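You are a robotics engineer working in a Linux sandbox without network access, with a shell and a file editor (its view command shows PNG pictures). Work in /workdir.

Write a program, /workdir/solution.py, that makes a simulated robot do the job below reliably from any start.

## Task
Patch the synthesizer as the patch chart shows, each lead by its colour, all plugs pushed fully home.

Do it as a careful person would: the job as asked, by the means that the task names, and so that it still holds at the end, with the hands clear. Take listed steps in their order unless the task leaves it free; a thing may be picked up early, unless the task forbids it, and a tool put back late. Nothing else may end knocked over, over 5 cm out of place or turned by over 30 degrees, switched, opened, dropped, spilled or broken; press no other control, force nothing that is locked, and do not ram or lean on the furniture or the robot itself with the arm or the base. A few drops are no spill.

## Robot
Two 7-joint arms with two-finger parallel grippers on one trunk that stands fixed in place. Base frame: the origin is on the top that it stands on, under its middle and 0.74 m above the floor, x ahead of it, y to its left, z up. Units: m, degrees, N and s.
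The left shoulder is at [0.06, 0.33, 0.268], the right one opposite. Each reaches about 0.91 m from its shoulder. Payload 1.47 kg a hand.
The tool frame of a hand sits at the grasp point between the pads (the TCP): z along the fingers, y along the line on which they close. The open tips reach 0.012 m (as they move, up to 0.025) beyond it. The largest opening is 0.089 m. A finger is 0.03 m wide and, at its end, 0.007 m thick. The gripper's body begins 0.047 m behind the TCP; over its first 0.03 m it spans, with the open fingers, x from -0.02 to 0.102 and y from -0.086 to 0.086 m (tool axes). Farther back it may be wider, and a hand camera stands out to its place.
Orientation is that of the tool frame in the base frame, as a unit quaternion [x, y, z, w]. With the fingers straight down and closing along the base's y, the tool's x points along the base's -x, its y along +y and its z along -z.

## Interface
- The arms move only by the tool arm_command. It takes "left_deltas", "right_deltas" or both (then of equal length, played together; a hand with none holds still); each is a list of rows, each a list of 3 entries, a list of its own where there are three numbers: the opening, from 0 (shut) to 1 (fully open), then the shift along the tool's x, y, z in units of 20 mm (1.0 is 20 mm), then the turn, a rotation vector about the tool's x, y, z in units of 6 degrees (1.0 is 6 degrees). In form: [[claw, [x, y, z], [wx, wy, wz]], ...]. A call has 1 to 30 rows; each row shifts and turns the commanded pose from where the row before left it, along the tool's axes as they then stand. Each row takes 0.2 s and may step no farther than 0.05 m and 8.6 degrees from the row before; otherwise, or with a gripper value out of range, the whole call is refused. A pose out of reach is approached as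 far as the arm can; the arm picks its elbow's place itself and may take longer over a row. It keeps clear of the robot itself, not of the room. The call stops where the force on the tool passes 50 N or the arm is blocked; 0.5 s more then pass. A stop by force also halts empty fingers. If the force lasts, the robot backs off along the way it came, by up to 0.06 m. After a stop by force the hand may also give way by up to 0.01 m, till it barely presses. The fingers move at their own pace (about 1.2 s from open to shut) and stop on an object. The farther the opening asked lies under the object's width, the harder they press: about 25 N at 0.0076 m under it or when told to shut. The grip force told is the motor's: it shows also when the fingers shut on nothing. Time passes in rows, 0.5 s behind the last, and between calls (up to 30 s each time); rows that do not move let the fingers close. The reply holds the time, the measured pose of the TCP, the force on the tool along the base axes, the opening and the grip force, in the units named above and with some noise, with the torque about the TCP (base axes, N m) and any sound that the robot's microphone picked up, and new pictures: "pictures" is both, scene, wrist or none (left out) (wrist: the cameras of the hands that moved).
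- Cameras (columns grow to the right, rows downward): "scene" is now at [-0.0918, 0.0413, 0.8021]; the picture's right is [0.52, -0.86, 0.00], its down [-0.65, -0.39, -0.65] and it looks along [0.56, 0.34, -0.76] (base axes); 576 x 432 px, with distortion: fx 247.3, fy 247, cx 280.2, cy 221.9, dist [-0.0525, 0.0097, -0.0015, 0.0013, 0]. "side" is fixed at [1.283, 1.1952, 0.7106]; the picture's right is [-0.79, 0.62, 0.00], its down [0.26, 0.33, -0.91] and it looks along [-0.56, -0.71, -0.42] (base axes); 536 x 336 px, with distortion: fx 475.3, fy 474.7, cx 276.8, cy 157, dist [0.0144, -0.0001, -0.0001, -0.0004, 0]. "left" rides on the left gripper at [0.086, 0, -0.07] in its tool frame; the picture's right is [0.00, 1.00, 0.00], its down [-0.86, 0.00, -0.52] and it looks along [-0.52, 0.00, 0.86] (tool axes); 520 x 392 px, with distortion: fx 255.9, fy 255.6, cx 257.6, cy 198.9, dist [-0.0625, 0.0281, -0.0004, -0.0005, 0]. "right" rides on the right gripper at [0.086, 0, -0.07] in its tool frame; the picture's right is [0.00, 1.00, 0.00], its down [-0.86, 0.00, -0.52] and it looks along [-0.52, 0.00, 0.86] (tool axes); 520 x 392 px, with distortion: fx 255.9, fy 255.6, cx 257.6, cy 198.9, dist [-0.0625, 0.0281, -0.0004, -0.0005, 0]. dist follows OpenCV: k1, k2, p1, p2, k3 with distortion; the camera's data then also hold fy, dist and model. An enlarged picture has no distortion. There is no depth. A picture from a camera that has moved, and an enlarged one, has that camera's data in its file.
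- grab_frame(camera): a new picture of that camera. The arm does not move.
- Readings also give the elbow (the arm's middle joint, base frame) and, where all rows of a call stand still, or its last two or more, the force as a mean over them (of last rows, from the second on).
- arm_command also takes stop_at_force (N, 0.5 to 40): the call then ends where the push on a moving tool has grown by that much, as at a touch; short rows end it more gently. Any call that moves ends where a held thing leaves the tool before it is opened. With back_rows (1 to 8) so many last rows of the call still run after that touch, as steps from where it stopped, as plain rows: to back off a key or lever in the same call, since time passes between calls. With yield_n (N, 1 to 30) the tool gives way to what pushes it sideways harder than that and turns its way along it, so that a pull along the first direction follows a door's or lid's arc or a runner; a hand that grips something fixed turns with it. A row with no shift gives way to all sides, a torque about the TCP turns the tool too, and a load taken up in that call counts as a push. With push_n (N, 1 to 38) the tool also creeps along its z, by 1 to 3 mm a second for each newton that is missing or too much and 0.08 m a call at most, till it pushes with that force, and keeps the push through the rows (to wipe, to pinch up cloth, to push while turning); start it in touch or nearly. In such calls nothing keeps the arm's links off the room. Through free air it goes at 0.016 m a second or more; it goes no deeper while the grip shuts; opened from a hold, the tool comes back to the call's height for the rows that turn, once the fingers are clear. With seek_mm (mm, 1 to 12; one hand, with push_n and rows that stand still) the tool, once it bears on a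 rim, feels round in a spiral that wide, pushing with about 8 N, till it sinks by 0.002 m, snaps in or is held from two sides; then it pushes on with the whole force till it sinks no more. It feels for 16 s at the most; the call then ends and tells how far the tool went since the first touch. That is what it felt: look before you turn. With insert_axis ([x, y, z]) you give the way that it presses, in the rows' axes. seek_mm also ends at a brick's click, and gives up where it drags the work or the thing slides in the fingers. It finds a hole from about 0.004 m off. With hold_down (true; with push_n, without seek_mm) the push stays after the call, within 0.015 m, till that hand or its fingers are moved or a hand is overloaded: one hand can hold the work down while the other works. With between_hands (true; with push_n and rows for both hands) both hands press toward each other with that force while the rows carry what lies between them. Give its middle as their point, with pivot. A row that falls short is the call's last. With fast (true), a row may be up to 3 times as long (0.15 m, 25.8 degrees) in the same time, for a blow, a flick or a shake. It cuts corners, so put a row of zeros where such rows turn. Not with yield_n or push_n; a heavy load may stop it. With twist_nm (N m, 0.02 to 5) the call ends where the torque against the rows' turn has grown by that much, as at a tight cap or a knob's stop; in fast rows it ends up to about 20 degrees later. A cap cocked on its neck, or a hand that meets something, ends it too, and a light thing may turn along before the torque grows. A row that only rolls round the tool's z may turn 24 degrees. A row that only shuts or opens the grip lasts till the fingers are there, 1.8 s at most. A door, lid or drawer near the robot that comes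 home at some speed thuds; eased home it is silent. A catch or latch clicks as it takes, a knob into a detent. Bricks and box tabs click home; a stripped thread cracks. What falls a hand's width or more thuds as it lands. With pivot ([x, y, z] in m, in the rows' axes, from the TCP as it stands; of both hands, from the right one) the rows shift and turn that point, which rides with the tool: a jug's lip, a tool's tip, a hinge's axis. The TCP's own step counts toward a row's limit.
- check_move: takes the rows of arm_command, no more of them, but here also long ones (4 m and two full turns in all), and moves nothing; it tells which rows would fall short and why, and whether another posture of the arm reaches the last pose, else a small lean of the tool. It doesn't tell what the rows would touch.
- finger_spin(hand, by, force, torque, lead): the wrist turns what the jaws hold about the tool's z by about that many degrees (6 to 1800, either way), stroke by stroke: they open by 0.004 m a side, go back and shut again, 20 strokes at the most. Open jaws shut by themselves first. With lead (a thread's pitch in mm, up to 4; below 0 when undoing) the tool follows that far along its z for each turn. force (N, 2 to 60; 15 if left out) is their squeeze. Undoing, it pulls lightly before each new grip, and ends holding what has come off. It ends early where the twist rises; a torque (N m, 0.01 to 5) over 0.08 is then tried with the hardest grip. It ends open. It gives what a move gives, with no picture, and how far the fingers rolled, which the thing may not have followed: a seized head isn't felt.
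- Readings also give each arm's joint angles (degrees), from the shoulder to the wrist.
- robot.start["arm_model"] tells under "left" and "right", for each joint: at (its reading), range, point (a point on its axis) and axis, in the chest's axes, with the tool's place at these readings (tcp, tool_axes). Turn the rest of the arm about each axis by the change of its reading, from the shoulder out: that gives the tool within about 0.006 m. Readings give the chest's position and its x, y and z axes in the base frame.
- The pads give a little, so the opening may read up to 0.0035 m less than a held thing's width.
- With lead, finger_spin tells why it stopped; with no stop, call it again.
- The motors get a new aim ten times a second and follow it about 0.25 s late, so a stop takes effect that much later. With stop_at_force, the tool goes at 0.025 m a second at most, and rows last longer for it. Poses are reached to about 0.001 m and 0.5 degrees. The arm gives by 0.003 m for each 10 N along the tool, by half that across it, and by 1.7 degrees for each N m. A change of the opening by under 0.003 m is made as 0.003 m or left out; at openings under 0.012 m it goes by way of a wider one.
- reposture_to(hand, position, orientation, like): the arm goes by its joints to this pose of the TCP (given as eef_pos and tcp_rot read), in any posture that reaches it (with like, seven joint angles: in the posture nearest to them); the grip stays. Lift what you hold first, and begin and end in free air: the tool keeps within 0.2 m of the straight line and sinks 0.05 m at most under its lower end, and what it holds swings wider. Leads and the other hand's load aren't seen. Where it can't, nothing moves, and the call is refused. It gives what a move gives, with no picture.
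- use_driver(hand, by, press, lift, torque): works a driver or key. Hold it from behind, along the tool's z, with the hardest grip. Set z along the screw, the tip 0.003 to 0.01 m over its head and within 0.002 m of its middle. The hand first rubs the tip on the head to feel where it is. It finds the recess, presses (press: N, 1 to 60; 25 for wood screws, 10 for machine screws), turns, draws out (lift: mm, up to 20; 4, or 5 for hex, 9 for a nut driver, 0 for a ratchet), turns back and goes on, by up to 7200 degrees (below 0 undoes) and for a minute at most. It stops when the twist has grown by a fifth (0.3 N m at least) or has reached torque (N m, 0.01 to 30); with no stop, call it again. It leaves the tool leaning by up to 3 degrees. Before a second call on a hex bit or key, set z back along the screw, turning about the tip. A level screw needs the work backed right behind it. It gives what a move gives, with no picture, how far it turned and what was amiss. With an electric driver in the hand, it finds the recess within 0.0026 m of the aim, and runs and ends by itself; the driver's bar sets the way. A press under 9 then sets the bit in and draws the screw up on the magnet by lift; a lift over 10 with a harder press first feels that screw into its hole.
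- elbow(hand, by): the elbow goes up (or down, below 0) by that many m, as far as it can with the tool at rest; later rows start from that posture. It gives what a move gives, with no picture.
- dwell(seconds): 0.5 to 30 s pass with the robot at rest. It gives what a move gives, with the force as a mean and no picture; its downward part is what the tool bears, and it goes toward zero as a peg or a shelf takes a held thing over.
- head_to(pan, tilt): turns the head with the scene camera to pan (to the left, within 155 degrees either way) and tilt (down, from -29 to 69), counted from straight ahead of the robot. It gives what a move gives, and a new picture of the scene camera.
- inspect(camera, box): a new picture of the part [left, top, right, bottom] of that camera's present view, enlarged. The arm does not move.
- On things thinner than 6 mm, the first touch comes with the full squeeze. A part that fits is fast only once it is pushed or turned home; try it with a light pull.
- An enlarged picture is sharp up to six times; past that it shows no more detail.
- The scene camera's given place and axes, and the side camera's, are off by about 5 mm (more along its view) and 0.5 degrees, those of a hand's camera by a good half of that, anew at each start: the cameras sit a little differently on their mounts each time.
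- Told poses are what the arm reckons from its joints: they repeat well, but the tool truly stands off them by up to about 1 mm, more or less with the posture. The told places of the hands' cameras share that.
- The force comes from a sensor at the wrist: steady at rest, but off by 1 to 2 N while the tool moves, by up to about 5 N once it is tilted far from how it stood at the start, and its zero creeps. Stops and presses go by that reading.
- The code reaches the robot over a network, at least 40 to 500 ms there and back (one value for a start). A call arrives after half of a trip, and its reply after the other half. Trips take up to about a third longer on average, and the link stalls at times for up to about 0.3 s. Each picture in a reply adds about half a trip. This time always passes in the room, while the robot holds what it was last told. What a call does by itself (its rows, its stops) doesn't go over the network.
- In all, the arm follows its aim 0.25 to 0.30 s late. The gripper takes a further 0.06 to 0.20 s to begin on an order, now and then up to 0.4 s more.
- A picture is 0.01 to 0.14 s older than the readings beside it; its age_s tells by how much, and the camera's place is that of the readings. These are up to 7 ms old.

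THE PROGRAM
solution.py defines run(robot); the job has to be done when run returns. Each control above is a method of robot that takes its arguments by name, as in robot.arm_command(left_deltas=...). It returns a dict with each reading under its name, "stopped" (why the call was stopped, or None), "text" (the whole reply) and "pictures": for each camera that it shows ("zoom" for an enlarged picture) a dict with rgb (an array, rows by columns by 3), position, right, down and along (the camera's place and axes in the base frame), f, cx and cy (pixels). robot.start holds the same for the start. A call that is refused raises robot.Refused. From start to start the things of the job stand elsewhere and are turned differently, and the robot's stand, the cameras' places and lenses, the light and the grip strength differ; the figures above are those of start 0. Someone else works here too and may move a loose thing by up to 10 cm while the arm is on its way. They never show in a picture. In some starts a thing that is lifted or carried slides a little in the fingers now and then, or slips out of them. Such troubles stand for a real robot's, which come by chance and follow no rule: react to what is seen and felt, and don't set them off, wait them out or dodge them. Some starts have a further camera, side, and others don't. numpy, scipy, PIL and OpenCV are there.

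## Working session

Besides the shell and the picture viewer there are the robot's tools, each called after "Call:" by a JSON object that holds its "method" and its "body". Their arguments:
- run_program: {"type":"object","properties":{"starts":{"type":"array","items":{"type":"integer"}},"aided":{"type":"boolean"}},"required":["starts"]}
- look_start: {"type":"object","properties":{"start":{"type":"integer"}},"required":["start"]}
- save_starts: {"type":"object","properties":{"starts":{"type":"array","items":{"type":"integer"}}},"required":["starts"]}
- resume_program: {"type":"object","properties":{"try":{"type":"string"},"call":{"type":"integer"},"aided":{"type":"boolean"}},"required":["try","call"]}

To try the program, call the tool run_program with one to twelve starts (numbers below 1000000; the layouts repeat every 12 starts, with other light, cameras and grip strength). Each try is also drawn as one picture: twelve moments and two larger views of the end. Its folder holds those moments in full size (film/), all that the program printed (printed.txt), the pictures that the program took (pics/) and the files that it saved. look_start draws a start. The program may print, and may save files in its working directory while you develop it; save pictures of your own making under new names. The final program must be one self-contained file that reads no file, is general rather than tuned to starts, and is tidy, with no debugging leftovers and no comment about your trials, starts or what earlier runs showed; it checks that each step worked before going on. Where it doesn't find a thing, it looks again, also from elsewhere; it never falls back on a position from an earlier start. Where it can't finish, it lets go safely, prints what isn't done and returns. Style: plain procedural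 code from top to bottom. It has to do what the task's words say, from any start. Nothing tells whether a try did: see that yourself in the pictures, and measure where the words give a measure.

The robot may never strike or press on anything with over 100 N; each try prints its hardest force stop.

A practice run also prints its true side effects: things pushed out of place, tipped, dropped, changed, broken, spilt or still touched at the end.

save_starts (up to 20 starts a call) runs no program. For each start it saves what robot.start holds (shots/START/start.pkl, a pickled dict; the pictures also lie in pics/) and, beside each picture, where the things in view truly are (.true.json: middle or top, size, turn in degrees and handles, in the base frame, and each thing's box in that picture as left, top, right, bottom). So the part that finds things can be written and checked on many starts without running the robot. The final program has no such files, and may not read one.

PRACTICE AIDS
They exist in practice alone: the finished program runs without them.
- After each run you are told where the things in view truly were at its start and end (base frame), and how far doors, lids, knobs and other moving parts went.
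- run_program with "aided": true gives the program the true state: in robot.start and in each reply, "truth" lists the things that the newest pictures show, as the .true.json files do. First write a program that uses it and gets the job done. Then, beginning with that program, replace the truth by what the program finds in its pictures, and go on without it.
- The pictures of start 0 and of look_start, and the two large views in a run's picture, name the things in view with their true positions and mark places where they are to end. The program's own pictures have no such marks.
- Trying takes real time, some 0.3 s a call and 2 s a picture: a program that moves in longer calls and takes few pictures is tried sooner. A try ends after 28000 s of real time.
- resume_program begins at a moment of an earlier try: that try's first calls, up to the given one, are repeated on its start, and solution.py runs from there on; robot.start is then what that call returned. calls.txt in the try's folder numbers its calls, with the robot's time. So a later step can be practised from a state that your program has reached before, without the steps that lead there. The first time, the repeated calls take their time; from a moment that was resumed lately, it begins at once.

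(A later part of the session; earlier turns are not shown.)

```bash
cd /workdir; cat src/b_arm.py src/c_move.py src/d_cam.py
```

```text
# ---------------------------------------------------------------- arm geometry

def unit(v):
    return np.asarray(v, float) / np.linalg.norm(v)


def at_most(v, length):
    return v * min(1.0, length / (np.linalg.norm(v) + 1e-9))


def wrap(angle):
    return (angle + 180.0) % 360.0 - 180.0


def heading(v):
    return float(np.degrees(np.arctan2(v[1], v[0])))


def level(yaw):
    return np.array([np.cos(np.radians(yaw)), np.sin(np.radians(yaw)), 0.0])


def turn(vector):
    """The matrix of a rotation vector given in degrees."""
    return cv2.Rodrigues(np.radians(np.asarray(vector, float)))[0]


def turn_between(start, end):
    """The rotation vector, in degrees and in the axes of start, that leads to end."""
    return Rotation.from_matrix(start.T @ end).as_rotvec(degrees=True)


def tool_down(yaw, tilt=0.0, roll=0.0):
    """Fingers down, the camera's side toward yaw; tilt swings them away from it, roll to its left."""
    return turn([0, 0, yaw]) @ np.diag([1.0, -1.0, -1.0]) @ turn([roll, 0, 0]) @ turn([0, -tilt, 0])


def load_arm(start, hand):
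    model = start["arm_model"][hand]
    chest = np.array(start["chest position"])
    return {"at": np.array(model["at"]), "range": np.array(model["range"]),
            "points": np.array(model["point"]) + chest,
            "axes": np.array([unit(a) for a in model["axis"]]),
            "tcp": np.array(model["tcp"]) + chest,
            "tool": Rotation.from_matrix(np.array(model["tool_axes"]).T).as_matrix(),
            "flipped": model["at"][0] < -30.0}


def forward(hand, joints):
    """The tool's place and axes, and a point on and the direction of each joint's axis."""
    arm = S["arms"][hand]
    R, shift, points, axes = np.eye(3), np.zeros(3), [], []
    for point, axis, angle in zip(arm["points"], arm["axes"], joints - arm["at"]):
        points.append(R @ point + shift)
        axes.append(R @ axis)
        step = turn(axis * angle)
        shift = shift + R @ (point - step @ point)
        R = R @ step
    return R @ arm["tcp"] + shift, R @ arm["tool"], np.array(points), np.array(axes)


def settle(hand, joints, p, R, first=0):
    """Joint angles for a pose by least motion of the joints from `first` on, or None."""
    joints = np.array(joints, float)
    for _ in range(25):
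        here, now, points, axes = forward(hand, joints)
        error = np.r_[p - here, 0.3 * Rotation.from_matrix(R @ now.T).as_rotvec()]
        if np.abs(error).max() < 2e-4:
            return joints
        J = np.vstack([np.cross(axes, here - points).T, 0.3 * axes.T])[:, first:]
        step = np.degrees(J.T @ np.linalg.solve(J @ J.T + 2e-5 * np.eye(6), error))
        joints[first:] += step / max(1.0, np.abs(step).max() / 20.0)
    return None


def within_range(hand, joints):
    arm = S["arms"][hand]
    margins = np.minimum(joints - arm["range"][:, 0], arm["range"][:, 1] - joints)
    return bool(margins.min() > 6.0 and 40.0 < joints[3] < (163.0 if arm["flipped"] else 173.0))


def follow(hand, joints, p, R):
    """The posture that straight rows from a posture to a pose end in, or None."""
    start, turned = forward(hand, joints)[:2]
    vector = turn_between(turned, R)
    steps = int(1 + max(np.linalg.norm(p - start) / 0.04, np.linalg.norm(vector) / 12.0))
    for share in np.arange(1, steps + 1) / steps:
        joints = settle(hand, joints, start + (p - start) * share, turned @ turn(vector * share))
        if joints is None or not within_range(hand, joints):
            return None
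    return joints


def postures(hand, p, R, folded=False):
    """Elbow-up postures for a pose, the most usual first; near the shoulder the wrist can also be folded under."""
    arm = S["arms"][hand]
    offset = p - 0.25 * R[:, 2] - arm["points"][0]
    reach, bearing = np.linalg.norm(offset), -SIDE[hand] * heading(offset)
    if reach > (0.36 if folded else 0.72):
        return
    seeds = [(10.0, 105.0, 0.0, 60.0)] if reach > 0.36 else [(-20.0, 155.0, -20.0, 35.0)]
    if folded:
        seeds = [(-5.0, 155.0, 160.0, -25.0), (-5.0, 155.0, -160.0, -25.0)]
    for shoulder in (50.0, 42.0, 60.0, 34.0, 70.0, 82.0, 100.0, 20.0, 118.0, 135.0):
        for lean, elbow, twist, wrist in seeds:
            joints = np.array([shoulder, lean, bearing - shoulder, elbow, twist, wrist, 0.0])
            joints[6] = SIDE[hand] * wrap(heading(R[:, 0]) - heading(forward(hand, joints)[1][:, 0]))
            joints = settle(hand, joints, p, R, first=1)
            if joints is None or (joints[5] < 0.0) != folded:
                continue
            if arm["flipped"]:
                joints[:3] = joints[0] - 180.0, -joints[1], joints[2] + 180.0
            joints[[4, 6]] = wrap(joints[[4, 6]])
            if within_range(hand, joints) and forward(hand, joints)[2][3][2] > 0.33:
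                yield joints


def arm_balls(hand, joints):
    """Rows of x, y, z and radius that roughly fill the arm and, last, the hand's body."""
    p, R, points, axes = forward(hand, joints)
    upper, bulge = -SIDE[hand] * axes[2], -SIDE[hand] * axes[1]
    balls = [np.r_[points[1] + upper * s, 0.053] for s in (0.06, 0.11, 0.16, 0.22, 0.28)]
    balls += [np.r_[points[1] + bulge * b + upper * s, 0.066]
              for b, s in ((0.09, 0.0), (0.09, 0.05), (0.09, 0.105), (0.045, 0.13))]
    balls += [np.r_[points[3] + (points[5] - points[3]) * s, 0.065] for s in (0, 0.25, 0.5, 0.75, 1)]
    return np.vstack([balls, np.c_[p + HAND_BALLS[:, :3] @ R.T, HAND_BALLS[:, 3]]])


def clearance(hand, joints):
    """How far a posture keeps from the other arm, from its own foot and from the chart."""
    balls = arm_balls(hand, joints)
    others = arm_balls(OTHER[hand], joints_now(OTHER[hand]))
    gaps = [(np.linalg.norm(balls[:, None, :3] - others[:, :3], axis=2) - balls[:, 3:] - others[:, 3]).min()]
    away = balls[-len(HAND_BALLS):, :3] - S["arms"][hand]["points"][0]
    away[:, 2] = np.maximum(away[:, 2], 0.0)
    gaps.append((np.linalg.norm(away, axis=1) - HAND_BALLS[:, 3]).min() - FOOT_RADIUS)
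    if "chart" in S:
        corner, across, slope = S["chart"]
        away = balls[:, :3] - corner
        for side in (across, slope):
            away -= np.clip(away @ side / (side @ side), 0, 1)[:, None] * side
        gaps.append((np.linalg.norm(away, axis=1) - balls[:, 3]).min())
    return float(min(gaps))


def lowest_point(hand, joints):
    balls = arm_balls(hand, joints)
    return min((balls[:, 2] - balls[:, 3]).min(), forward(hand, joints)[0][2] - FINGER_TIP)


def way_clearance(hand, start, end, floor, least):
    """How far a swing keeps from all that and above a floor; the count ends once it is under some least value."""
    steps = int(2 + np.abs(end - start).max() / 8.0)
    clear = 1.0
    for share in sorted(np.arange(1, steps + 1) / steps, key=lambda share: abs(share - 0.5)):
        joints = start + (end - start) * share
        clear = min(clear, clearance(hand, joints), lowest_point(hand, joints) - floor)
        if clear < least:
            break
    return clear


def route(hand, end):
    """The postures that an arm can swing through to a posture, by a detour where it is tight; or None."""
    start = joints_now(hand)
    floor = min(KNOB_HEIGHT + 0.017, lowest_point(hand, start) - 0.012, lowest_point(hand, end) - 0.012)
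    best, widest = None, min(clearance(hand, start) - 0.003, 0.0)
    chance = np.random.default_rng(0)
    for trial in range(150):
        between = start + (end - start) * (chance.uniform(0.0, 1.0, 7) if trial else 0.5)
        between += chance.normal(0.0, 0.15 * trial, 7)
        if trial == 0 or within_range(hand, between):
            clear = way_clearance(hand, between, end, floor, widest)
            clear = clear if clear < widest else min(clear, way_clearance(hand, start, between, floor, widest))
            if clear > widest:
                best, widest = [between, end] if trial else [end], clear + 0.002
        if widest > 0.010:
            break
    log("route", hand, widest, trial)  #DEV
    return best


def best_posture(hand, p, R, onward=None, folded=False):
    """A posture for a pose that keeps well clear, also at a pose that it goes on to in a line; or None."""
    best, widest = None, LEAST_CLEARANCE
    for joints in postures(hand, np.asarray(p, float), R, folded):
        last = joints if onward is None else follow(hand, joints, *onward)
        clear = 0.0 if last is None else min(clearance(hand, joints), clearance(hand, last))
        if clear > 0.03:
            return joints
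        if clear > widest:
            best, widest = joints, clear
    return best


def leaning_posture(hand, p, yaw):
    """A posture for a place with the fingers down, or swung outward no more than it takes; or None."""
    hinge = unit(np.cross(p - S["arms"][hand]["points"][0], UP))
    for lean in (0.0, 15.0, 30.0, 45.0, 60.0):
        joints = best_posture(hand, p, turn(hinge * lean) @ tool_down(yaw))
        if joints is not None:
            return joints
    return None


# ---------------------------------------------------------------- moving

def call(control, **arguments):
    reply = getattr(S["robot"], control)(**arguments)
    if "left_eef_pos" in reply:
        S["now"] = reply
    trace(control, arguments, reply)  #DEV
    return reply


def pose(hand):
    return (np.array(S["now"][hand + "_eef_pos"]),
            Rotation.from_quat(S["now"][hand + "_tcp_rot"]).as_matrix())


def joints_now(hand):
    return np.array(S["now"][hand + "_joint angles"])


def force(hand):
    return np.array(S["now"][hand + "_contact_force"])


def torque(hand):
    return np.array(S["now"][hand + "_wrist_torque"])


def grip_width(hand):
    return S["now"][hand + "_grip_width"]


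def row(hand, shift=STILL, spin=STILL):
    """One row from a shift in metres and a turn in degrees, both in the tool's axes."""
    return [S["claw"][hand], [float(v) / 0.02 for v in shift], [float(v) / 6.0 for v in spin]]


def play(hand, rows, **options):
    for first in range(0, len(rows), 30):
        reply = call("arm_command", **{hand + "_deltas": rows[first:first + 30]}, **options)
        if reply["stopped"]:
            break
    return reply


def set_grip(hand, width):
    S["claw"][hand] = float(width) / FULL_OPENING
    return play(hand, [row(hand)])


def glide(hand, p, R=None, step=0.04, **options):
    """Move the tool along a straight line."""
    here, now = pose(hand)
    vector = np.zeros(3) if R is None else turn_between(now, R)
    count = int(1 + max(np.linalg.norm(p - here) / step, np.linalg.norm(vector) / 8.0))
    rows = []
    for _ in range(count):
        rows.append(row(hand, now.T @ (p - here) / count, vector / count))
        now = now @ turn(vector / count)
    return play(hand, rows, **options)


def line_up(hand, p, R):
    """Move to a pose close by and take out what is left of the error."""
    glide(hand, p, R, step=0.01)
    for _ in range(2):
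        miss = pose(hand)[0] - p
        if np.linalg.norm(miss) > 0.0007:
            glide(hand, p + 0.35 * miss, R)


def rise(hand, height):
    here = pose(hand)[0]
    if here[2] < height - 0.005:
        glide(hand, np.array([here[0], here[1], height]))


def stride(hand, joints, halvings=3):
    """Go straight to a posture by the joints, in halves if the whole way is refused."""
    p, R = forward(hand, joints)[:2]
    try:
        call("reposture_to", hand=hand, position=[float(v) for v in p],
             orientation=[float(v) for v in Rotation.from_matrix(R).as_quat()], like=[float(v) for v in joints])
    except S["robot"].Refused as refusal:
        log("REFUSED", halvings)  #DEV
        if not halvings:
            raise Setback(f"the {hand} arm finds no way: {refusal}")
        stride(hand, (joints_now(hand) + joints) / 2, halvings - 1)
        stride(hand, joints, halvings - 1)
    if np.linalg.norm(pose(hand)[0] - p) > 0.01:
        raise Setback(f"the {hand} arm did not get there")


def swing(hand, joints):
    """Go to a posture by a clear route; both ends have to be in free air."""
    stations = None if joints is None else route(hand, joints)
    if stations is None:
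        raise Setback(f"a place is out of the {hand} arm's reach")
    for end in stations:
        start = joints_now(hand)
        count = int(1 + np.abs(end - start).max() / 70.0)
        for share in np.arange(1, count + 1) / count:
            stride(hand, start + (end - start) * share)


def go(hand, p, R):
    swing(hand, best_posture(hand, p, R))


def park(hand):
    joints = S["arms"][hand]["rest"]
    if np.abs(joints_now(hand) - joints).max() > 10.0:
        rise(hand, 0.17)
        swing(hand, joints)


def park_both():
    """Park the arms, the one that is farther out on its own side first."""
    for hand in sorted(HANDS, key=lambda hand: -SIDE[hand] * pose(hand)[0][1]):
        park(hand)


def wake(robot):
    S.clear()
    S.update(robot=robot, now=robot.start, claw={hand: 1.0 for hand in HANDS}, home={}, unsure={}, tried=[],
             held=None, brace=None, goes=dict.fromkeys(COLOURS, 0),
             offset={camera: np.zeros(3) for camera in HANDS + ("scene",)},
             arms={hand: load_arm(robot.start, hand) for hand in HANDS})
    for hand in HANDS:
        place = np.array([0.42, 0.46 * SIDE[hand], 0.30])
        S["arms"][hand]["rest"] = next(postures(hand, place, tool_down(0.0)))


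# ---------------------------------------------------------------- cameras

def mounted(camera, view):
    """A view with its camera's place put right."""
    return dict(view, position=np.array(view["position"]) + optics(view)[2].T @ S["offset"][camera])


def photo(camera):
    return mounted(camera, call("grab_frame", camera=camera)["pictures"][camera])


def enlarged(camera, box):
    return mounted(camera, call("inspect", camera=camera, box=[int(v) for v in box])["pictures"]["zoom"])


def close_up(camera, view, points, margin=10):
    """An enlarged picture of what a camera's present view shows round some places."""
    height, width = view["rgb"].shape[:2]
    pixels = project(view, np.array(points))
    low, high = pixels.min(axis=0) - margin, pixels.max(axis=0) + margin
    size = np.array([width, height]) * np.clip(((high - low) / [width, height]).max(), 1 / 6, 1)
    corner = np.clip((low + high - size) / 2, 0, [width, height] - size)
    return enlarged(camera, np.r_[corner, corner + size])


def from_tool(view, p, R):
    """A view with its camera given in a tool's frame."""
    return dict(view, position=(view["position"] - p) @ R, **{name: view[name] @ R for name in ("right", "down", "along")})


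def optics(view):
    matrix = np.array([[view["f"], 0, view["cx"]], [0, view.get("fy", view["f"]), view["cy"]], [0, 0, 1.0]])
    axes = np.array([view["right"], view["down"], view["along"]], float)
    return matrix, np.array(view.get("dist", np.zeros(5)), float), axes


def project(view, points):
    """The pixels of places; those behind or far beside the camera fall outside the picture."""
    matrix, (k1, k2, p1, p2, k3), axes = optics(view)
    seen = (points - view["position"]) @ axes.T
    depth = np.maximum(seen[..., 2], 1e-4)
    x, y = np.clip(seen[..., 0] / depth, -2, 2), np.clip(seen[..., 1] / depth, -2, 2)
    r = x * x + y * y
    gain = 1 + r * (k1 + r * (k2 + r * k3))
    u = x * gain + 2 * p1 * x * y + p2 * (r + 2 * x * x)
    v = y * gain + p1 * (r + 2 * y * y) + 2 * p2 * x * y
    return np.stack([u * matrix[0, 0] + matrix[0, 2], v * matrix[1, 1] + matrix[1, 2]], axis=-1)


def rays(view, pixels):
    matrix, dist, axes = optics(view)
    flat = cv2.undistortPoints(np.array(pixels, float).reshape(-1, 1, 2), matrix, dist).reshape(-1, 2)
    ways = np.c_[flat, np.ones(len(flat))] @ axes
    return ways / np.linalg.norm(ways, axis=1, keepdims=True)


def at_height(view, pixels, height):
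    ways = rays(view, pixels)
    return view["position"] + ways * ((height - view["position"][2]) / ways[:, 2:])


def sample(view, image, points, outside=0):
    """The values of an image of a view at a two-dimensional array of places."""
    pixels = project(view, points).astype(np.float32)
    return cv2.remap(image, pixels[..., 0], pixels[..., 1], cv2.INTER_LINEAR,
                     borderMode=cv2.BORDER_CONSTANT, borderValue=outside)


def grid(origin, across, along, us, vs):
    return origin + np.asarray(us)[None, :, None] * across + np.asarray(vs)[:, None, None] * along


def grey(view):
    return cv2.cvtColor(view["rgb"], cv2.COLOR_RGB2GRAY).astype(np.float32)


def morph(image, how, width, height=None):
    if height is None:
        return cv2.morphologyEx(image, how, cv2.getStructuringElement(cv2.MORPH_ELLIPSE, (width, width)))
    return cv2.morphologyEx(image, how, np.ones((height, width), np.uint8))


def outlines(mask):
    found = cv2.findContours(mask.astype(np.uint8), cv2.RETR_EXTERNAL, cv2.CHAIN_APPROX_NONE)[0]
    return sorted(found, key=cv2.contourArea, reverse=True)
```

```bash
cd /workdir; cat src/e_chart.py src/f_panel.py src/g_plugs.py
```

```text
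# ---------------------------------------------------------------- colours and the chart

def purity(view, colour):
    """How strongly each pixel shows a colour, counted from the least that will do."""
    if "smooth" not in view:
        view["smooth"] = cv2.GaussianBlur(view["rgb"].astype(np.float32), (0, 0), 0.8)
        view["hue"], view["saturation"], view["value"] = cv2.split(cv2.cvtColor(view["smooth"], cv2.COLOR_RGB2HSV))
    low, high, strong, weak, least = COLOURS[colour]
    share = (view["smooth"][..., strong] - view["smooth"][..., weak]) / (view["value"] + 12.0)
    return np.where((view["hue"] - low) % 360 < high - low, share, 0) - np.float32(least)


def richness(view, colour):
    """A measure of a colour that, unlike its purity, mixes evenly along an edge."""
    if colour not in view:
        _, _, strong, weak, least = COLOURS[colour]
        rgb = view["rgb"].astype(np.float32)
        rich = rgb[..., strong] * (1 - 0.6 * least) - rgb[..., weak]
        foreign = np.any([purity(view, other) > 0.06 for other in COLOURS if other != colour], axis=0)
        view[colour] = cv2.GaussianBlur(np.where(foreign, np.minimum(rich, 0), rich), (0, 0), 1.0)
    return view[colour]


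def patches(view, mask, height, thinnest, thickest):
    """The places, at a height, in the core of each part of a mask whose half width lies in a range."""
    rows, columns = mask.shape
    corners = rays(view, [[0, 0], [columns, 0], [0, rows], [columns, rows]])
    dip = cv2.resize(np.float32(-corners[:, 2] / (corners @ view["along"])).reshape(2, 2), (256, 256))
    dip = cv2.resize(dip[64:192, 64:192], (columns, rows))
    pixel = (view["position"][2] - height) / np.maximum(dip, 0.05) / view["f"]
    thickness = cv2.distanceTransform(mask.astype(np.uint8), cv2.DIST_L2, 5) * pixel
    found = []
    for core in outlines(thickness > thinnest)[:20]:
        inside = cv2.drawContours(np.zeros(mask.shape, np.uint8), [core], -1, 1, -1)
        if thickness[inside > 0].max() < thickest:
            found.append(at_height(view, np.argwhere(inside)[:, ::-1], height))
    return found


def chart_dots(view):
    """The colour and place of each dot on the chart's dark drawing of the panel."""
    pale = view["rgb"].min(axis=2).astype(np.float32)
    white = np.percentile(pale, 97)
    ring = np.array([level(a) * [0.016, 0.012, 0.0] for a in range(0, 360, 20)])
    dots = []
    for colour in COLOURS:
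        for core in patches(view, purity(view, colour) > 0, DOT_HEIGHT, 0.003, 0.009):
            place = core.mean(axis=0)
            around = (place + ring)[None]
            if np.mean(sample(view, view["value"], around, 255) < 0.5 * white) > 0.45:
                dots.append((colour, place))
    return dots


def best_line(places, width):
    """Which places lie on the line that passes most of them, and its middle and its direction to the left."""
    lines = [np.abs(np.cross(places - a, unit(b - a))[:, 2]) < width
             for i, a in enumerate(places) for b in places[:i] if np.linalg.norm(b - a) > 0]
    chosen = max(lines, key=np.sum)
    middle = places[chosen].mean(axis=0)
    along = np.linalg.svd(places[chosen] - middle)[2][0]
    return chosen, middle, along * np.sign(along[1])


def read_chart(view):
    """The jacks of each colour, counted from 0 at the reader's left, and where the chart stands; or None."""
    dots = chart_dots(view)
    if len(dots) < 4:
        return None
    chosen, middle, along = best_line(np.array([place for _, place in dots]), 0.004)
    out = np.cross(along, UP)
    steps = np.arange(-0.4, 0.4, 0.001)
    pale = view["rgb"].min(axis=2).astype(np.float32)
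    profile = sample(view, pale, grid(middle, along, out, steps, [0.0]))
    paper = steps[morph(profile, cv2.MORPH_OPEN, 5, 1)[0] > 0.5 * np.percentile(pale, 97)]
    if not (paper < 0).any() or not (paper > 0).any():
        return None
    first, last = paper[paper < 0].max(), paper[paper > 0].min()
    middle = middle + along * (first + last) / 2
    pitch = (last - first) / (JACKS + 2 * CHART_MARGIN)
    chart = {}
    for (colour, place), on_line in zip(dots, chosen):
        number = (place - middle) @ along / pitch + (JACKS - 1) / 2
        if on_line and -0.5 < number < JACKS - 0.5:
            if abs(number - round(number)) > 0.3:
                return None
            chart.setdefault(colour, set()).add(int(round(number)))
    if set(chart) != set(COLOURS) or any(len(jacks) != 2 for jacks in chart.values()):
        return None
    top = middle - along * CHART_WIDTH / 2 + out * CHART_TOP[0] + UP * CHART_TOP[1]
    log("chart", last - first, top, [round(float((p - middle) @ along / pitch + 6.5), 2) for (_, p), c in zip(dots, chosen) if c])  #DEV
    return ({colour: sorted(jacks) for colour, jacks in chart.items()},
            (top, along * CHART_WIDTH, out * CHART_SLOPE[0] + UP * CHART_SLOPE[1]))


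# ---------------------------------------------------------------- finding the synthesizer

def on_panel(along, out, height, panel=None):
    """A place given from the first jack along the row, out from the panel and up from the table."""
    origin, yaw = panel or S["panel"]
    return origin + along * level(yaw + 90.0) + out * level(yaw) + height * UP


def from_panel(place):
    origin, yaw = S["panel"]
    return (place - origin) @ np.array([level(yaw + 90.0), level(yaw), UP]).T


def over_case(places):
    along, out, _ = from_panel(places).T
    return (-0.04 < along) & (along < JACKS * PITCH + 0.006) & (-CASE_DEPTH < out) & (out < 0.0)


def meets_case(p, R):
    """Whether a hand in a pose would touch the case or its knobs."""
    corners = p + HAND_CORNERS @ R.T
    tops = np.where(from_panel(corners)[:, 1] < KNOB_ROWS[0] + 0.018, KNOB_HEIGHT + 0.004, CASE_HEIGHT)
    return bool(np.any(over_case(corners) & (corners[:, 2] < tops)))


def row_ends(panel):
    return on_panel(np.array([[0.0], [(JACKS - 1) * PITCH]]), 0.0, 0.0, panel)[:, :2]


def find_case(view):
    """The panel's place and yaw from the two rows of pale knobs on top of the case, or None."""
    cell, count = PITCH / 17, 620
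    steps = (np.arange(count) - count / 2) * cell
    centre = np.array([0.42, 0.0, KNOB_HEIGHT])
    places = grid(centre, level(90.0), level(0.0), steps, steps)
    pale = sample(view, view["rgb"].min(axis=2).astype(np.float32), places, 255)
    bright = cv2.GaussianBlur(sample(view, view["rgb"].max(axis=2).astype(np.float32), places, 255), (0, 0), 1.0)
    ring = np.zeros((19, 19), np.float32)
    cv2.circle(ring, (9, 9), 8, 1.0, 2)
    around = cv2.filter2D(bright, -1, ring / ring.sum())
    knobs = np.clip(cv2.GaussianBlur(pale, (0, 0), 1.6) / (around + 12.0) - 1.0, 0.0, 0.5).astype(np.float32)
    gap = round((KNOB_ROWS[0] - KNOB_ROWS[1]) / cell)
    best = (0.0,)
    for yaw in np.arange(-45.0, 45.1, 1.0):
        turned = cv2.warpAffine(knobs, cv2.getRotationMatrix2D((count / 2, count / 2), -yaw, 1.0), (count, count))
        pairs = turned[gap:] + turned[:-gap]
        score = sum(pairs[:, 17 * k:count - 17 * (JACKS - 1 - k)] for k in range(JACKS))
        out, along = np.unravel_index(np.argmax(score), score.shape)
        if score[out, along] > best[0]:
            rivals = score[out, max(along - 19, 0):along + 20].copy()
            rivals[max(min(along, 19) - 8, 0):min(along, 19) + 9] = 0.0
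            best = (score[out, along], rivals.max(), yaw, steps[along], steps[out] - KNOB_ROWS[1])
    log("case", np.array(best))  #DEV
    if best[0] < 4.0 or best[0] - best[1] < 0.2:
        return None
    return on_panel(best[3], best[4], -KNOB_HEIGHT, (centre, best[2])), float(best[2])


def nut_picture(cell):
    """What the pale nut round a jack's dark hole looks like."""
    half = round(0.009 / cell)
    along, up = np.meshgrid(*[np.arange(-half, half + 1) * cell] * 2)
    radius = np.hypot(along, up)
    return cv2.GaussianBlur(np.float32((radius > 0.0039) & (radius < 0.0064)), (0, 0), 0.0005 / cell)


def jack_sightings(view, panel):
    """The number and pixel of each empty jack that a view shows near where it is expected."""
    cell = 0.0003
    nut = nut_picture(cell)
    steps = np.arange(-80, 81) * cell
    image = grey(view)
    rows, columns = image.shape
    found = {}
    for jack in range(-1, JACKS + 1):
        expected = on_panel(jack * PITCH, 0.0, JACK_HEIGHT, panel)
        pixel = project(view, expected)
        if jack not in S["home"] and 0 < pixel[0] < columns and 0 < pixel[1] < rows:
            places = grid(expected, level(panel[1] + 90.0), UP, steps, steps)
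            match = cv2.matchTemplate(sample(view, image, places), nut, cv2.TM_CCOEFF_NORMED)
            _, likeness, _, (column, line) = cv2.minMaxLoc(match)
            if likeness > 0.72:
                found[jack] = project(view, places[line + len(nut) // 2, column + len(nut) // 2])
    return found


def fit_panel(view, panel, doubt, fewest=1):
    """The panel's place and yaw from the jacks in a view and an earlier guess, good to some doubt; or None."""
    found = jack_sightings(view, panel)
    if len(found) < fewest:
        return None
    jacks, pixels = np.array(list(found)), np.array(list(found.values()))
    pixel = np.linalg.norm(on_panel(jacks.mean() * PITCH, 0.0, JACK_HEIGHT, panel) - view["position"]) / view["f"]

    def misses(guess):
        places = on_panel(jacks[:, None] * PITCH, 0.0, JACK_HEIGHT, (guess[:3], guess[3]))
        return (project(view, places) - pixels) * pixel

    def cost(guess):
        moved = row_ends((guess[:3], guess[3])) - row_ends(panel)
        return np.r_[misses(guess).ravel() / 0.0003, moved.ravel() / doubt, guess[2] / (doubt / 3)]

    fitted = np.r_[panel[0], panel[1]]
    for loss in ("soft_l1", "cauchy"):
        fitted = least_squares(cost, fitted, loss=loss, x_scale=[0.001, 0.001, 0.001, 0.3]).x
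    good = np.linalg.norm(misses(fitted), axis=1) < 0.001
    log("panel", fitted, [(int(j), *np.round(m * 1e3, 1).tolist()) for j, m in zip(jacks, misses(fitted))])  #DEV
    if good.sum() < max(fewest, 0.5 * len(found)) or abs(fitted[2]) > 0.009:
        return None
    miscount = int(JACKS in jacks[good]) - int(-1 in jacks[good]) if good.sum() > 3 else 0
    return fitted[:3] + miscount * PITCH * level(fitted[3] + 90.0), float(fitted[3])


# ---------------------------------------------------------------- finding plugs

def camera_offset(view, p, R):
    """How far a hand's camera sits off its told place, in its own axes, from the open fingers' tips; or None."""
    cell = 0.00015
    wide, inner, depth = FINGER_CORNER
    across, along = np.meshgrid(np.arange(-40, 71) * cell, np.arange(-55, 26) * cell)
    finger = np.float32((along > 0) | (across > FINGER_THICKNESS) | (across < 0.54 * along))
    steps = np.arange(-150, 151) * cell
    image = np.minimum(grey(view), 0.6 * np.percentile(grey(view), 70))
    matrix, target = np.zeros((3, 3)), np.zeros(3)
    for side in (1.0, -1.0):
        corner = p + R @ [wide, side * inner, depth]
        places = grid(corner, side * R[:, 1], R[:, 2], steps, steps)
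        _, likeness, _, (column, line) = cv2.minMaxLoc(
            cv2.matchTemplate(sample(view, image, places), finger, cv2.TM_CCOEFF_NORMED))
        log("finger", likeness)  #DEV
        if likeness < 0.74:
            return None
        way = unit(places[line + 55, column + 40] - view["position"])
        matrix += np.eye(3) - np.outer(way, way)
        target += (np.eye(3) - np.outer(way, way)) @ corner
    offset = optics(view)[2] @ (np.linalg.solve(matrix, target) - view["position"])
    return offset if np.linalg.norm(offset) < 0.015 else None


def colour_edges(view, centre, axis, sides):
    """Places round a plug where its colour ends as seen from a camera, and the way out of the colour at each."""
    toward = view["position"] - centre
    side = unit(np.cross(axis, toward))
    near = np.cross(side, axis)
    arc = np.array([near * np.cos(angle) + side * np.sin(angle) for angle in np.linspace(-0.6, 0.6, 5)])
    behind = toward @ axis > 0
    length = np.linspace(-0.009, 0.009, 7)[:, None] * axis
    parts = [(arc * BARREL_RADIUS + axis * BARREL_ENDS[0], -axis),
             (arc * (SLEEVE_RADII[0] if behind else BARREL_RADIUS) + axis * BARREL_ENDS[1], axis),
             (arc[1:4] * (CABLE_RADIUS if behind else SLEEVE_RADII[1]) + axis * SLEEVE_END, -axis)]
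    if sides:
        parts += [(length + side * BARREL_RADIUS, side), (length - side * BARREL_RADIUS, -side)]
    return (centre + np.vstack([places for places, _ in parts]),
            np.vstack([np.tile(way, (len(places), 1)) for places, way in parts]))


def trace_edges(view, colour, places, ways, reach):
    """The pixels where the colour falls off fastest near a plug's edges, their directions and that fall."""
    steps = np.linspace(-reach, reach, 41)
    size = np.linalg.norm(places[0] - view["position"]) / view["f"]
    profiles = sample(view, richness(view, colour), places[:, None] + ways[:, None] * steps[:, None], np.nan)
    blur = max(size, 0.0002) / (steps[1] - steps[0])
    falls = np.nan_to_num(-gaussian_filter1d(profiles, blur, axis=1, order=1, mode="nearest")) * blur
    peaks = np.maximum(falls - 0.7 * falls.max(axis=1, keepdims=True), 0) + 1e-9
    peaks *= np.abs(steps - steps[falls.argmax(axis=1)][:, None]) <= 2 * blur * (steps[1] - steps[0])
    found = places + ways * (peaks @ steps / peaks.sum(axis=1))[:, None]
    pixels = project(view, found)
    outward = project(view, found + 0.001 * ways) - pixels
    return pixels, outward * size / (np.linalg.norm(outward, axis=1, keepdims=True) + 1e-9), falls.max(axis=1)


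def fit_plug(plug, views, doubts, sides=True):
    """A plug's place and direction from its edges; the doubts are those of its given y, z, yaw and pitch."""
    def axis_of(guess):
        return level(guess[3]) * np.cos(np.radians(guess[4])) + UP * np.sin(np.radians(guess[4]))

    def misses(guess):
        drawn = [project(view, colour_edges(view, guess[:3], axis_of(guess), sides)[0]) for view in views]
        return ((np.vstack(drawn) - pixels) * ways).sum(axis=1)

    def cost(guess):
        return np.r_[misses(guess) * clear / grain, (guess - first)[1:] / doubts]

    first = fitted = np.r_[plug["centre"], heading(plug["axis"]), np.degrees(np.arcsin(plug["axis"][2]))]
    grain = max(0.0002, 0.3 * np.linalg.norm(plug["centre"] - views[0]["position"]) / views[0]["f"])
    for reach in (0.005, 0.003, 0.0015):
        traced = [trace_edges(view, plug["colour"], *colour_edges(view, fitted[:3], axis_of(fitted), sides),
                              reach + grain) for view in views]
        pixels, ways, falls = [np.concatenate(part) for part in zip(*traced)]
        clear = falls > 1.5
        fitted = least_squares(cost, fitted, loss="soft_l1" if reach > 0.002 else "cauchy", max_nfev=12,
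                               x_scale=[0.001, 0.001, 0.001, 3.0, 3.0]).x
    return dict(plug, centre=fitted[:3], axis=axis_of(fitted),
                misses=misses(fitted) * clear,  #DEV
                match=float(np.mean(clear & (np.abs(misses(fitted)) < 3 * grain))))


def plug_pattern(view, pure, centre, axes):
    """For each direction, how well a view shows a black sleeve and a cable that way and a bare pin the other."""
    def along(image, distances, aside=0.0):
        sides = np.cross(UP, axes)[:, None] * aside
        return sample(view, image, centre + axes[:, None] * np.array(distances)[:, None] + sides, np.nan)

    beside = np.fmax(*[along(view["value"], [0.019], aside)[:, 0] for aside in (-0.009, 0.009)])
    sleeve = along(view["value"], [0.017, 0.019, 0.021]).min(axis=1) / (beside + 1.0)
    pin = along(view["saturation"], [-0.021, -0.026, -0.031, -0.036]).mean(axis=1)
    cable = np.max([along(pure, [0.028, 0.032], aside).max(axis=1) for aside in (-0.002, 0.0, 0.002)], axis=0)
    barrel = along(pure, [-0.008, 0.008]).min(axis=1)
    return np.nan_to_num(np.clip((0.9 - sleeve) / 0.45, 0, 1) + 0.5 * np.clip((0.55 - pin) / 0.25, 0, 1)
                         + 0.5 * np.clip(1.0 + cable / 0.12, 0, 1) + 0.5 * np.clip(1.0 + barrel / 0.12, 0, 1))


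def behind_chart(view, place):
    corner, across, slope = S["chart"]
    a, b, share = np.linalg.solve(np.c_[across, slope, view["position"] - place], view["position"] - corner)
    return -0.03 < a < 1.03 and -0.03 < b < 1.03 and 0 < share < 1.1


def barrel_places(view, mask, height):
    """Places where a barrel's middle may be; a patch as large as two plugs that touch gives several."""
    places = []
    for core in patches(view, morph(np.uint8(mask), cv2.MORPH_CLOSE, 3), height, 0.0042, 0.017):
        places.append(core.mean(axis=0))
        cells = np.unique(np.round(core[:, :2] / 0.003), axis=0) * 0.003
        if 30 < len(cells) < 110:
            places += list(np.c_[cells, np.full(len(cells), height)])
    return places


def plugs_in(view, colour, height):
    """The plugs of a colour that a view shows, if they lie at about that height; the clearest first."""
    pure = purity(view, colour)
    axes = np.array([level(yaw) for yaw in range(0, 360, 5)])
    rough = []
    for margin in (-0.05, 0.0, 0.05, 0.11):
        for centre in barrel_places(view, pure > margin, height):
            pattern = plug_pattern(view, pure, centre, axes)
            pattern = (pattern + np.roll(pattern, 1) + np.roll(pattern, -1)) / 3
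            if pattern.max() > 1.8 and not behind_chart(view, centre):
                near = (pattern > pattern.max() - 0.15) & (axes @ axes[pattern.argmax()] > 0.8)
                rough.append({"colour": colour, "centre": centre, "axis": unit(axes[near].sum(axis=0)),
                              "likeness": pattern.max()})
    found = [fit_plug(plug, [view], (1.0, 0.0002, 5.0, 1.0)) for plug in distinct(rough)]
    found = [dict(plug, likeness=plug["likeness"] + plug["match"]) for plug in found]
    return distinct([plug for plug in found if plug["likeness"] > 2.7])


def map_leads(views, near):
    """For each colour, the places in the space round a place where all views, or all but one, show it."""
    steps = np.arange(-0.2, 0.2, 0.0025)
    ground = grid(near * [1.0, 1.0, 0.0], level(90.0), level(0.0), steps, steps).reshape(-1, 3)
    places = ground + np.arange(0.002, 0.11, 0.0025)[:, None, None] * UP
    along, out, height = np.moveaxis(from_panel(places), 2, 0)
    room = (out > 0.0) | (np.abs(along - 0.22) > 0.27) | (out > -CASE_DEPTH) & (height > CASE_HEIGHT)
    votes = {colour: sum(sample(view, purity(view, colour), places, -1) > -0.04 for view in views) for colour in COLOURS}
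    return {colour: places[room & (votes[colour] >= max(len(views) - 1, 3))] for colour in COLOURS}


def centre_line(places):
    """Places a few millimetres apart along the middle of a lead."""
    line = np.unique(np.round(places / 0.006), axis=0) * 0.006
    for _ in range(3):
        weights = cdist(line, places) < 0.009
        line = (weights @ places / np.maximum(weights.sum(axis=1, keepdims=True), 1))[weights.sum(axis=1) > 4]
    return line[np.unique(np.round(line / 0.004), axis=0, return_index=True)[1]]


def distinct(plugs):
    """The clearest sighting of each plug."""
    kept = []
    for plug in sorted(plugs, key=lambda plug: -plug["likeness"]):
        if all(np.linalg.norm(plug["centre"] - other["centre"]) > 0.011 for other in kept):
            kept.append(plug)
    return kept
```

```bash
cd /workdir; cat src/h_survey.py src/y_dev.py build.py w/mk.py; cat w/ev.sh; ls runs
```

```text
# ---------------------------------------------------------------- looking round

def look_from(hand, place, yaw):
    swing(hand, leaning_posture(hand, np.array(place, float), yaw))
    return photo(hand)


def find_synthesizer(scene):
    return find_case(close_up("scene", scene, [[x, y, 0.0] for x in (0.3, 0.7) for y in (-0.4, 0.45)]))


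def learn_chart():
    """Read the chart with a hand's camera, from other places if need be."""
    for hand, aside, tilt in (("left", 0.14, 22.0), ("right", 0.14, 22.0), ("left", 0.10, 28.0), ("right", 0.18, 16.0)):
        go(hand, (0.364, aside * SIDE[hand], 0.447), tool_down(0.0, tilt))
        view = photo(hand)
        dots = np.array([place for _, place in chart_dots(view)])
        reading = None
        if len(dots) > 3:
            _, middle, along = best_line(dots, 0.004)
            reading = read_chart(close_up(hand, view, [middle + 0.26 * along, middle - 0.26 * along]))
        park(hand)
        if reading:
            S["jacks"], S["chart"] = reading
            return
    raise Setback("the chart could not be read")


def learn_camera(hand):
    """Find how a hand's camera sits from its open fingers, held over the bare table."""
    set_grip(hand, FULL_OPENING)
    for x, y in ((0.64, 0.36), (0.60, 0.48), (0.52, 0.60)):
        go(hand, (x, y * SIDE[hand], 0.16), tool_down(0.0))
        offset = camera_offset(enlarged(hand, [90, 135, 430, 391]), *pose(hand))
        log("offset", hand, offset)  #DEV
        if offset is not None:
            S["offset"][hand] = S["offset"][hand] + offset
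            return


def learn_panel():
    """Find the synthesizer from afar, then its jacks from close by, and set the scene camera right by them."""
    for pan, tilt in ((0.0, 58.0), (8.0, 54.0), (-8.0, 62.0)):
        park_both()
        scene = call("head_to", pan=pan, tilt=tilt)["pictures"]["scene"]
        rough = find_synthesizer(scene)
        if rough is None:
            continue
        for hand in HANDS:
            view = look_from(hand, on_panel(0.22 + 0.1 * SIDE[hand], 0.12, 0.2, rough), rough[1])
            park(hand)
            for out in (0.0, 0.012, -0.012, 0.024, -0.024):
                panel = fit_panel(view, (on_panel(0.0, out, 0.0, rough), rough[1]), 0.02, 5)
                if panel is not None:
                    set_panel(fit_panel(view, panel, 0.02, 5) or panel)
                    shift = (row_ends(S["panel"]) - row_ends(rough)).mean(axis=0)
                    S["offset"]["scene"] = optics(scene)[2] @ np.r_[shift, 0.0]
                    S["case"] = rough[0] + np.r_[shift, 0.0], rough[1]
                    return
    raise Setback("the synthesizer's jacks were not found")


def set_panel(panel, doubt=0.002):
    S["panel"], S["doubt"] = (panel[0] * [1.0, 1.0, 0.0], panel[1]), doubt


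def sight_panel(hand):
    """A view from a hand near the panel; the empty jacks in it tell anew where the panel is."""
    view = photo(hand)
    panel = fit_panel(view, S["panel"], S["doubt"])
    if panel is not None:
        set_panel(panel)
    return view


def follow_case(scene):
    """Notice if the synthesizer has been moved."""
    case = find_synthesizer(scene)
    if case is not None:
        if np.abs(row_ends(case) - row_ends(S["case"])).max() > 0.007:
            log("SYNTH MOVED", case, S["case"])  #DEV
            set_panel(case, 0.006)
        S["case"] = case


def note_clutter(views):
    """The places in front of the panel where each colour lies."""
    along, out = level(S["panel"][1] + 90.0), level(S["panel"][1])
    places = grid(on_panel(0.0, 0.0, MAT_HEIGHT + 0.003), along, out,
                  np.arange(-0.12, 0.56, 0.002), np.arange(0.03, 0.22, 0.002))
    S["clutter"] = {colour: places[np.any([sample(view, purity(view, colour), places, -1) > 0 for view in views], axis=0)]
                    for colour in COLOURS}


def clutter(place, colour):
    """How much of the other leads lies round a place; a loose cable under it counts about one, a patched one three."""
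    return sum(np.exp(-((places - place)[:, :2] ** 2).sum(axis=1) / 0.032 ** 2).sum() / (58.0 if open_jacks(name) else 19.0)
               for name, places in S["clutter"].items() if name != colour)


def is_loose(plug, view):
    """Whether a sighting lies on the table, and neither in a jack nor on the case."""
    way = unit(plug["centre"] - view["position"])
    for jack, colour in S["home"].items():
        barrel = on_panel(jack * PITCH, -COLLAR, JACK_HEIGHT)
        if colour == plug["colour"] and np.linalg.norm(np.cross(barrel - view["position"], way)) < 0.016:
            return False
    x, y, _ = plug["centre"]
    return 0.1 < x < 0.74 and abs(y) < 0.8 and not over_case(plug["centre"])


def loose_plugs(views, colour):
    return distinct([plug for view in views for plug in plugs_in(view, colour, np.mean(LYING_HEIGHTS))
                     if is_loose(plug, view)])[:len(open_jacks(colour))]


def open_jacks(colour):
    return [jack for jack in S["jacks"][colour] if jack not in S["home"]]


def survey():
    """With both arms out of the way, the loose plugs of each lead that is not patched yet."""
    park_both()
    scene = photo("scene")
    follow_case(scene)
    views = [close_up("scene", scene, [on_panel(along, out, 0.02) for along in span for out in (0.0, 0.24)])
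             for span in ((-0.1, 0.25), (0.2, 0.55))]
    note_clutter(views)
    views += [photo(hand) for hand in HANDS]
    loose = {colour: loose_plugs(views, colour) for colour in COLOURS if open_jacks(colour)}
    for colour, plugs in loose.items():  #DEV
        log("loose", colour, [(*np.round(from_panel(p["centre"])[:2], 3).tolist(), round(wrap(heading(p["axis"]) - S["panel"][1])), round(float(p["likeness"]), 1)) for p in plugs])  #DEV
    return loose


def whereabouts(colour, plugs):
    """A place among what is known of a lead; it is searched for if there is nothing."""
    places = [plug["centre"] for plug in plugs] + tethers(colour)
    if len(S["clutter"][colour]) > 30:
        places.append(S["clutter"][colour].mean(axis=0))
    places = places or [plug["centre"] for plug in search(colour)[:1]]
    if not places:
        raise Setback(f"the {colour} lead is not in sight")
    along, out, _ = from_panel(np.mean(places, axis=0))
    return on_panel(along, max(out, 0.1) if -0.15 < along < 0.6 else out, 0.0)


def look_round(near):
    """Views of a place from several sides."""
    views, yaw = [], S["panel"][1]
    hand = "left" if near[1] > 0.0 else "right"
    set_grip(hand, FULL_OPENING)
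    for aside, out, tilt in ((0.1, 0.06, 0.0), (0.07, -0.07, -25.0), (0.0, 0.0, -10.0), (-0.07, -0.07, -25.0),
                             (-0.1, 0.06, 0.0)):
        place = near + SIDE[hand] * aside * level(yaw + 90.0) + out * level(yaw) + 0.19 * UP
        joints = best_posture(hand, place, tool_down(yaw, tilt))
        if joints is not None:
            swing(hand, joints)
            views.append(photo(hand))
    park(hand)
    return views


def search(colour):
    """Look for a lead's loose plugs with the hands' cameras, all over the table."""
    found = []
    for x, y, z, yaw in ((0.56, 0.08, 0.2, 0.0), (0.56, 0.24, 0.2, 0.0), (0.56, 0.42, 0.28, 0.0), (0.45, 0.6, 0.32, 60.0),
                         (0.33, 0.55, 0.3, 90.0), (0.4, 0.18, 0.3, 60.0)):
        for hand in HANDS:
            joints = leaning_posture(hand, np.array([x, y * SIDE[hand], z]), yaw * SIDE[hand])
            if joints is not None:
                swing(hand, joints)
                found = distinct(found + loose_plugs([photo(hand)], colour))
                park(hand)
            if any(plug["likeness"] > 3.1 and not tries(plug) for plug in found):
                return found
    return found


def log(*a):  #DEV
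    with open("log.txt", "a") as f:  #DEV
        print("%6.1f" % S["now"]["time"], *[np.round(v, 4).tolist() if isinstance(v, (np.ndarray, float)) else v for v in a], file=f)  #DEV
def trace(control, arguments, reply):  #DEV
    S["calls"] = S.get("calls", 0) + 1  #DEV
    S["shots"] = S.get("shots", 0) + len(reply.get("pictures", {}))  #DEV
    notes = [l for l in reply.get("text", "").split("\n") if not l.startswith(("left_", "right_", "chest", "head pan", "time", "hardest", "taken")) and "joints allow" not in l]  #DEV
    if reply.get("truth") and "panel" in S and control == "grab_frame":  #DEV
        with open("truth.txt", "a") as f:  #DEV
            print(S["calls"], [(t["name"].split()[0], *t["centre"]) for t in reply["truth"] if "plug" in t["name"]], file=f)  #DEV
    hand = arguments.get("hand") or ("left" if "left_deltas" in arguments else "right" if "right_deltas" in arguments else None)  #DEV
    if hand:  #DEV
        log("   #%d" % S["calls"], control[:3], hand[0].upper(), reply[hand + "_eef_pos"], [int(v) for v in reply[hand + "_joint angles"]], "F", reply[hand + "_contact_force"], reply[hand + "_grip_width"], reply["stopped"] or "", notes or "")  #DEV
    elif control != "check_move":  #DEV
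        log("   #%d" % S["calls"], control, arguments.get("camera", ""), "pic", S["shots"] - 1)  #DEV
def keep_state():  #DEV
    import pickle  #DEV
    pickle.dump({k: v for k, v in S.items() if k not in ("robot", "now")}, open("state_%d.pkl" % S["calls"], "wb"))  #DEV
    log("STATE", S["calls"])  #DEV
import sys,glob,re
main=sys.argv[1] if len(sys.argv)>1 and sys.argv[1].endswith('.py') else 'src/z_main.py'
text=''.join(open(f).read() for f in sorted(glob.glob('src/[a-y]_*.py')))+open(main).read()
if 'final' in sys.argv:
    text=''.join(l for l in text.splitlines(True) if '#DEV' not in l)
    text=re.sub(r'\n{4,}','\n\n\n',text).rstrip()+'\n'
compile(text,'solution.py','exec')
open('solution.py','w').write(text); print(len(text.splitlines()),'lines')
"""python3 w/mk.py [inj SEED P_SLIP P_TOW] [resume RUN START CALL] [loops N]"""
import sys,subprocess,base64
a=sys.argv[1:]; subprocess.run(['python3','build.py']); s=open('solution.py').read()
if 'inj' in a:
    i=a.index('inj'); s+='\nSEED, P_SLIP, P_TOW = %s, %s, %s\n'%tuple(a[i+1:i+4])+open('w/inj.py').read()
if 'resume' in a:
    i=a.index('resume'); b=base64.b64encode(open(f'runs/{int(a[i+1]):03d}_start{a[i+2]}/state_{a[i+3]}.pkl','rb').read())
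    s+='\nimport pickle, base64\nRESUME = pickle.loads(base64.b64decode(%r))\n'%b
if 'loops' in a: s=s.replace('for _ in range(40):','for _ in range(%s):'%a[a.index('loops')+1])
compile(s,'s','exec'); open('solution.py','w').write(s)
grep -E "JOB|SETBACK|INJECT|PUSHED|TOW|cable|STATE|MAP|SHOULDER|SYNTH" runs/$1_start$2/log.txt | grep -v "#" | sed -E 's/\(0.0, False\)//; s/([0-9]\.[0-9]{3})[0-9]+/\1/g' | cut -c1-${3:-170} | awk '/STATE/{s=$3; next}{print (s?"["s"] ":"") $0; s=""}'
002_start0
003_start0
004_start0
005_start0
006_start0
007_start0
008_start0
008_start12
008_start24
009_start0
009_start1
009_start10
009_start11
009_start2
009_start3
009_start4
009_start5
009_start6
009_start7
009_start8
009_start9
010_start0
010_start3
011_start108
011_start109
011_start110
011_start111
011_start112
011_start113
011_start114
011_start115
011_start116
011_start117
011_start118
011_start119
012_start120
012_start124
013_start120
013_start124
014_start108
014_start109
014_start110
014_start111
014_start112
014_start113
014_start114
014_start115
015_start108
015_start109
015_start110
015_start111
015_start112
015_start113
015_start114
015_start115
015_start116
015_start117
015_start118
015_start119
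016_start116
017_start116
018_start108
018_start109
018_start110
018_start111
018_start112
018_start113
018_start114
018_start118
019_start109
020_start112
021_start109
021_start115
021_start117
021_start119
021_start128
021_start132
022_start115
023_start109
023_start115
023_start128
023_start132
024_start109
025_start109
026_start115
026_start117
026_start128
026_start132
```

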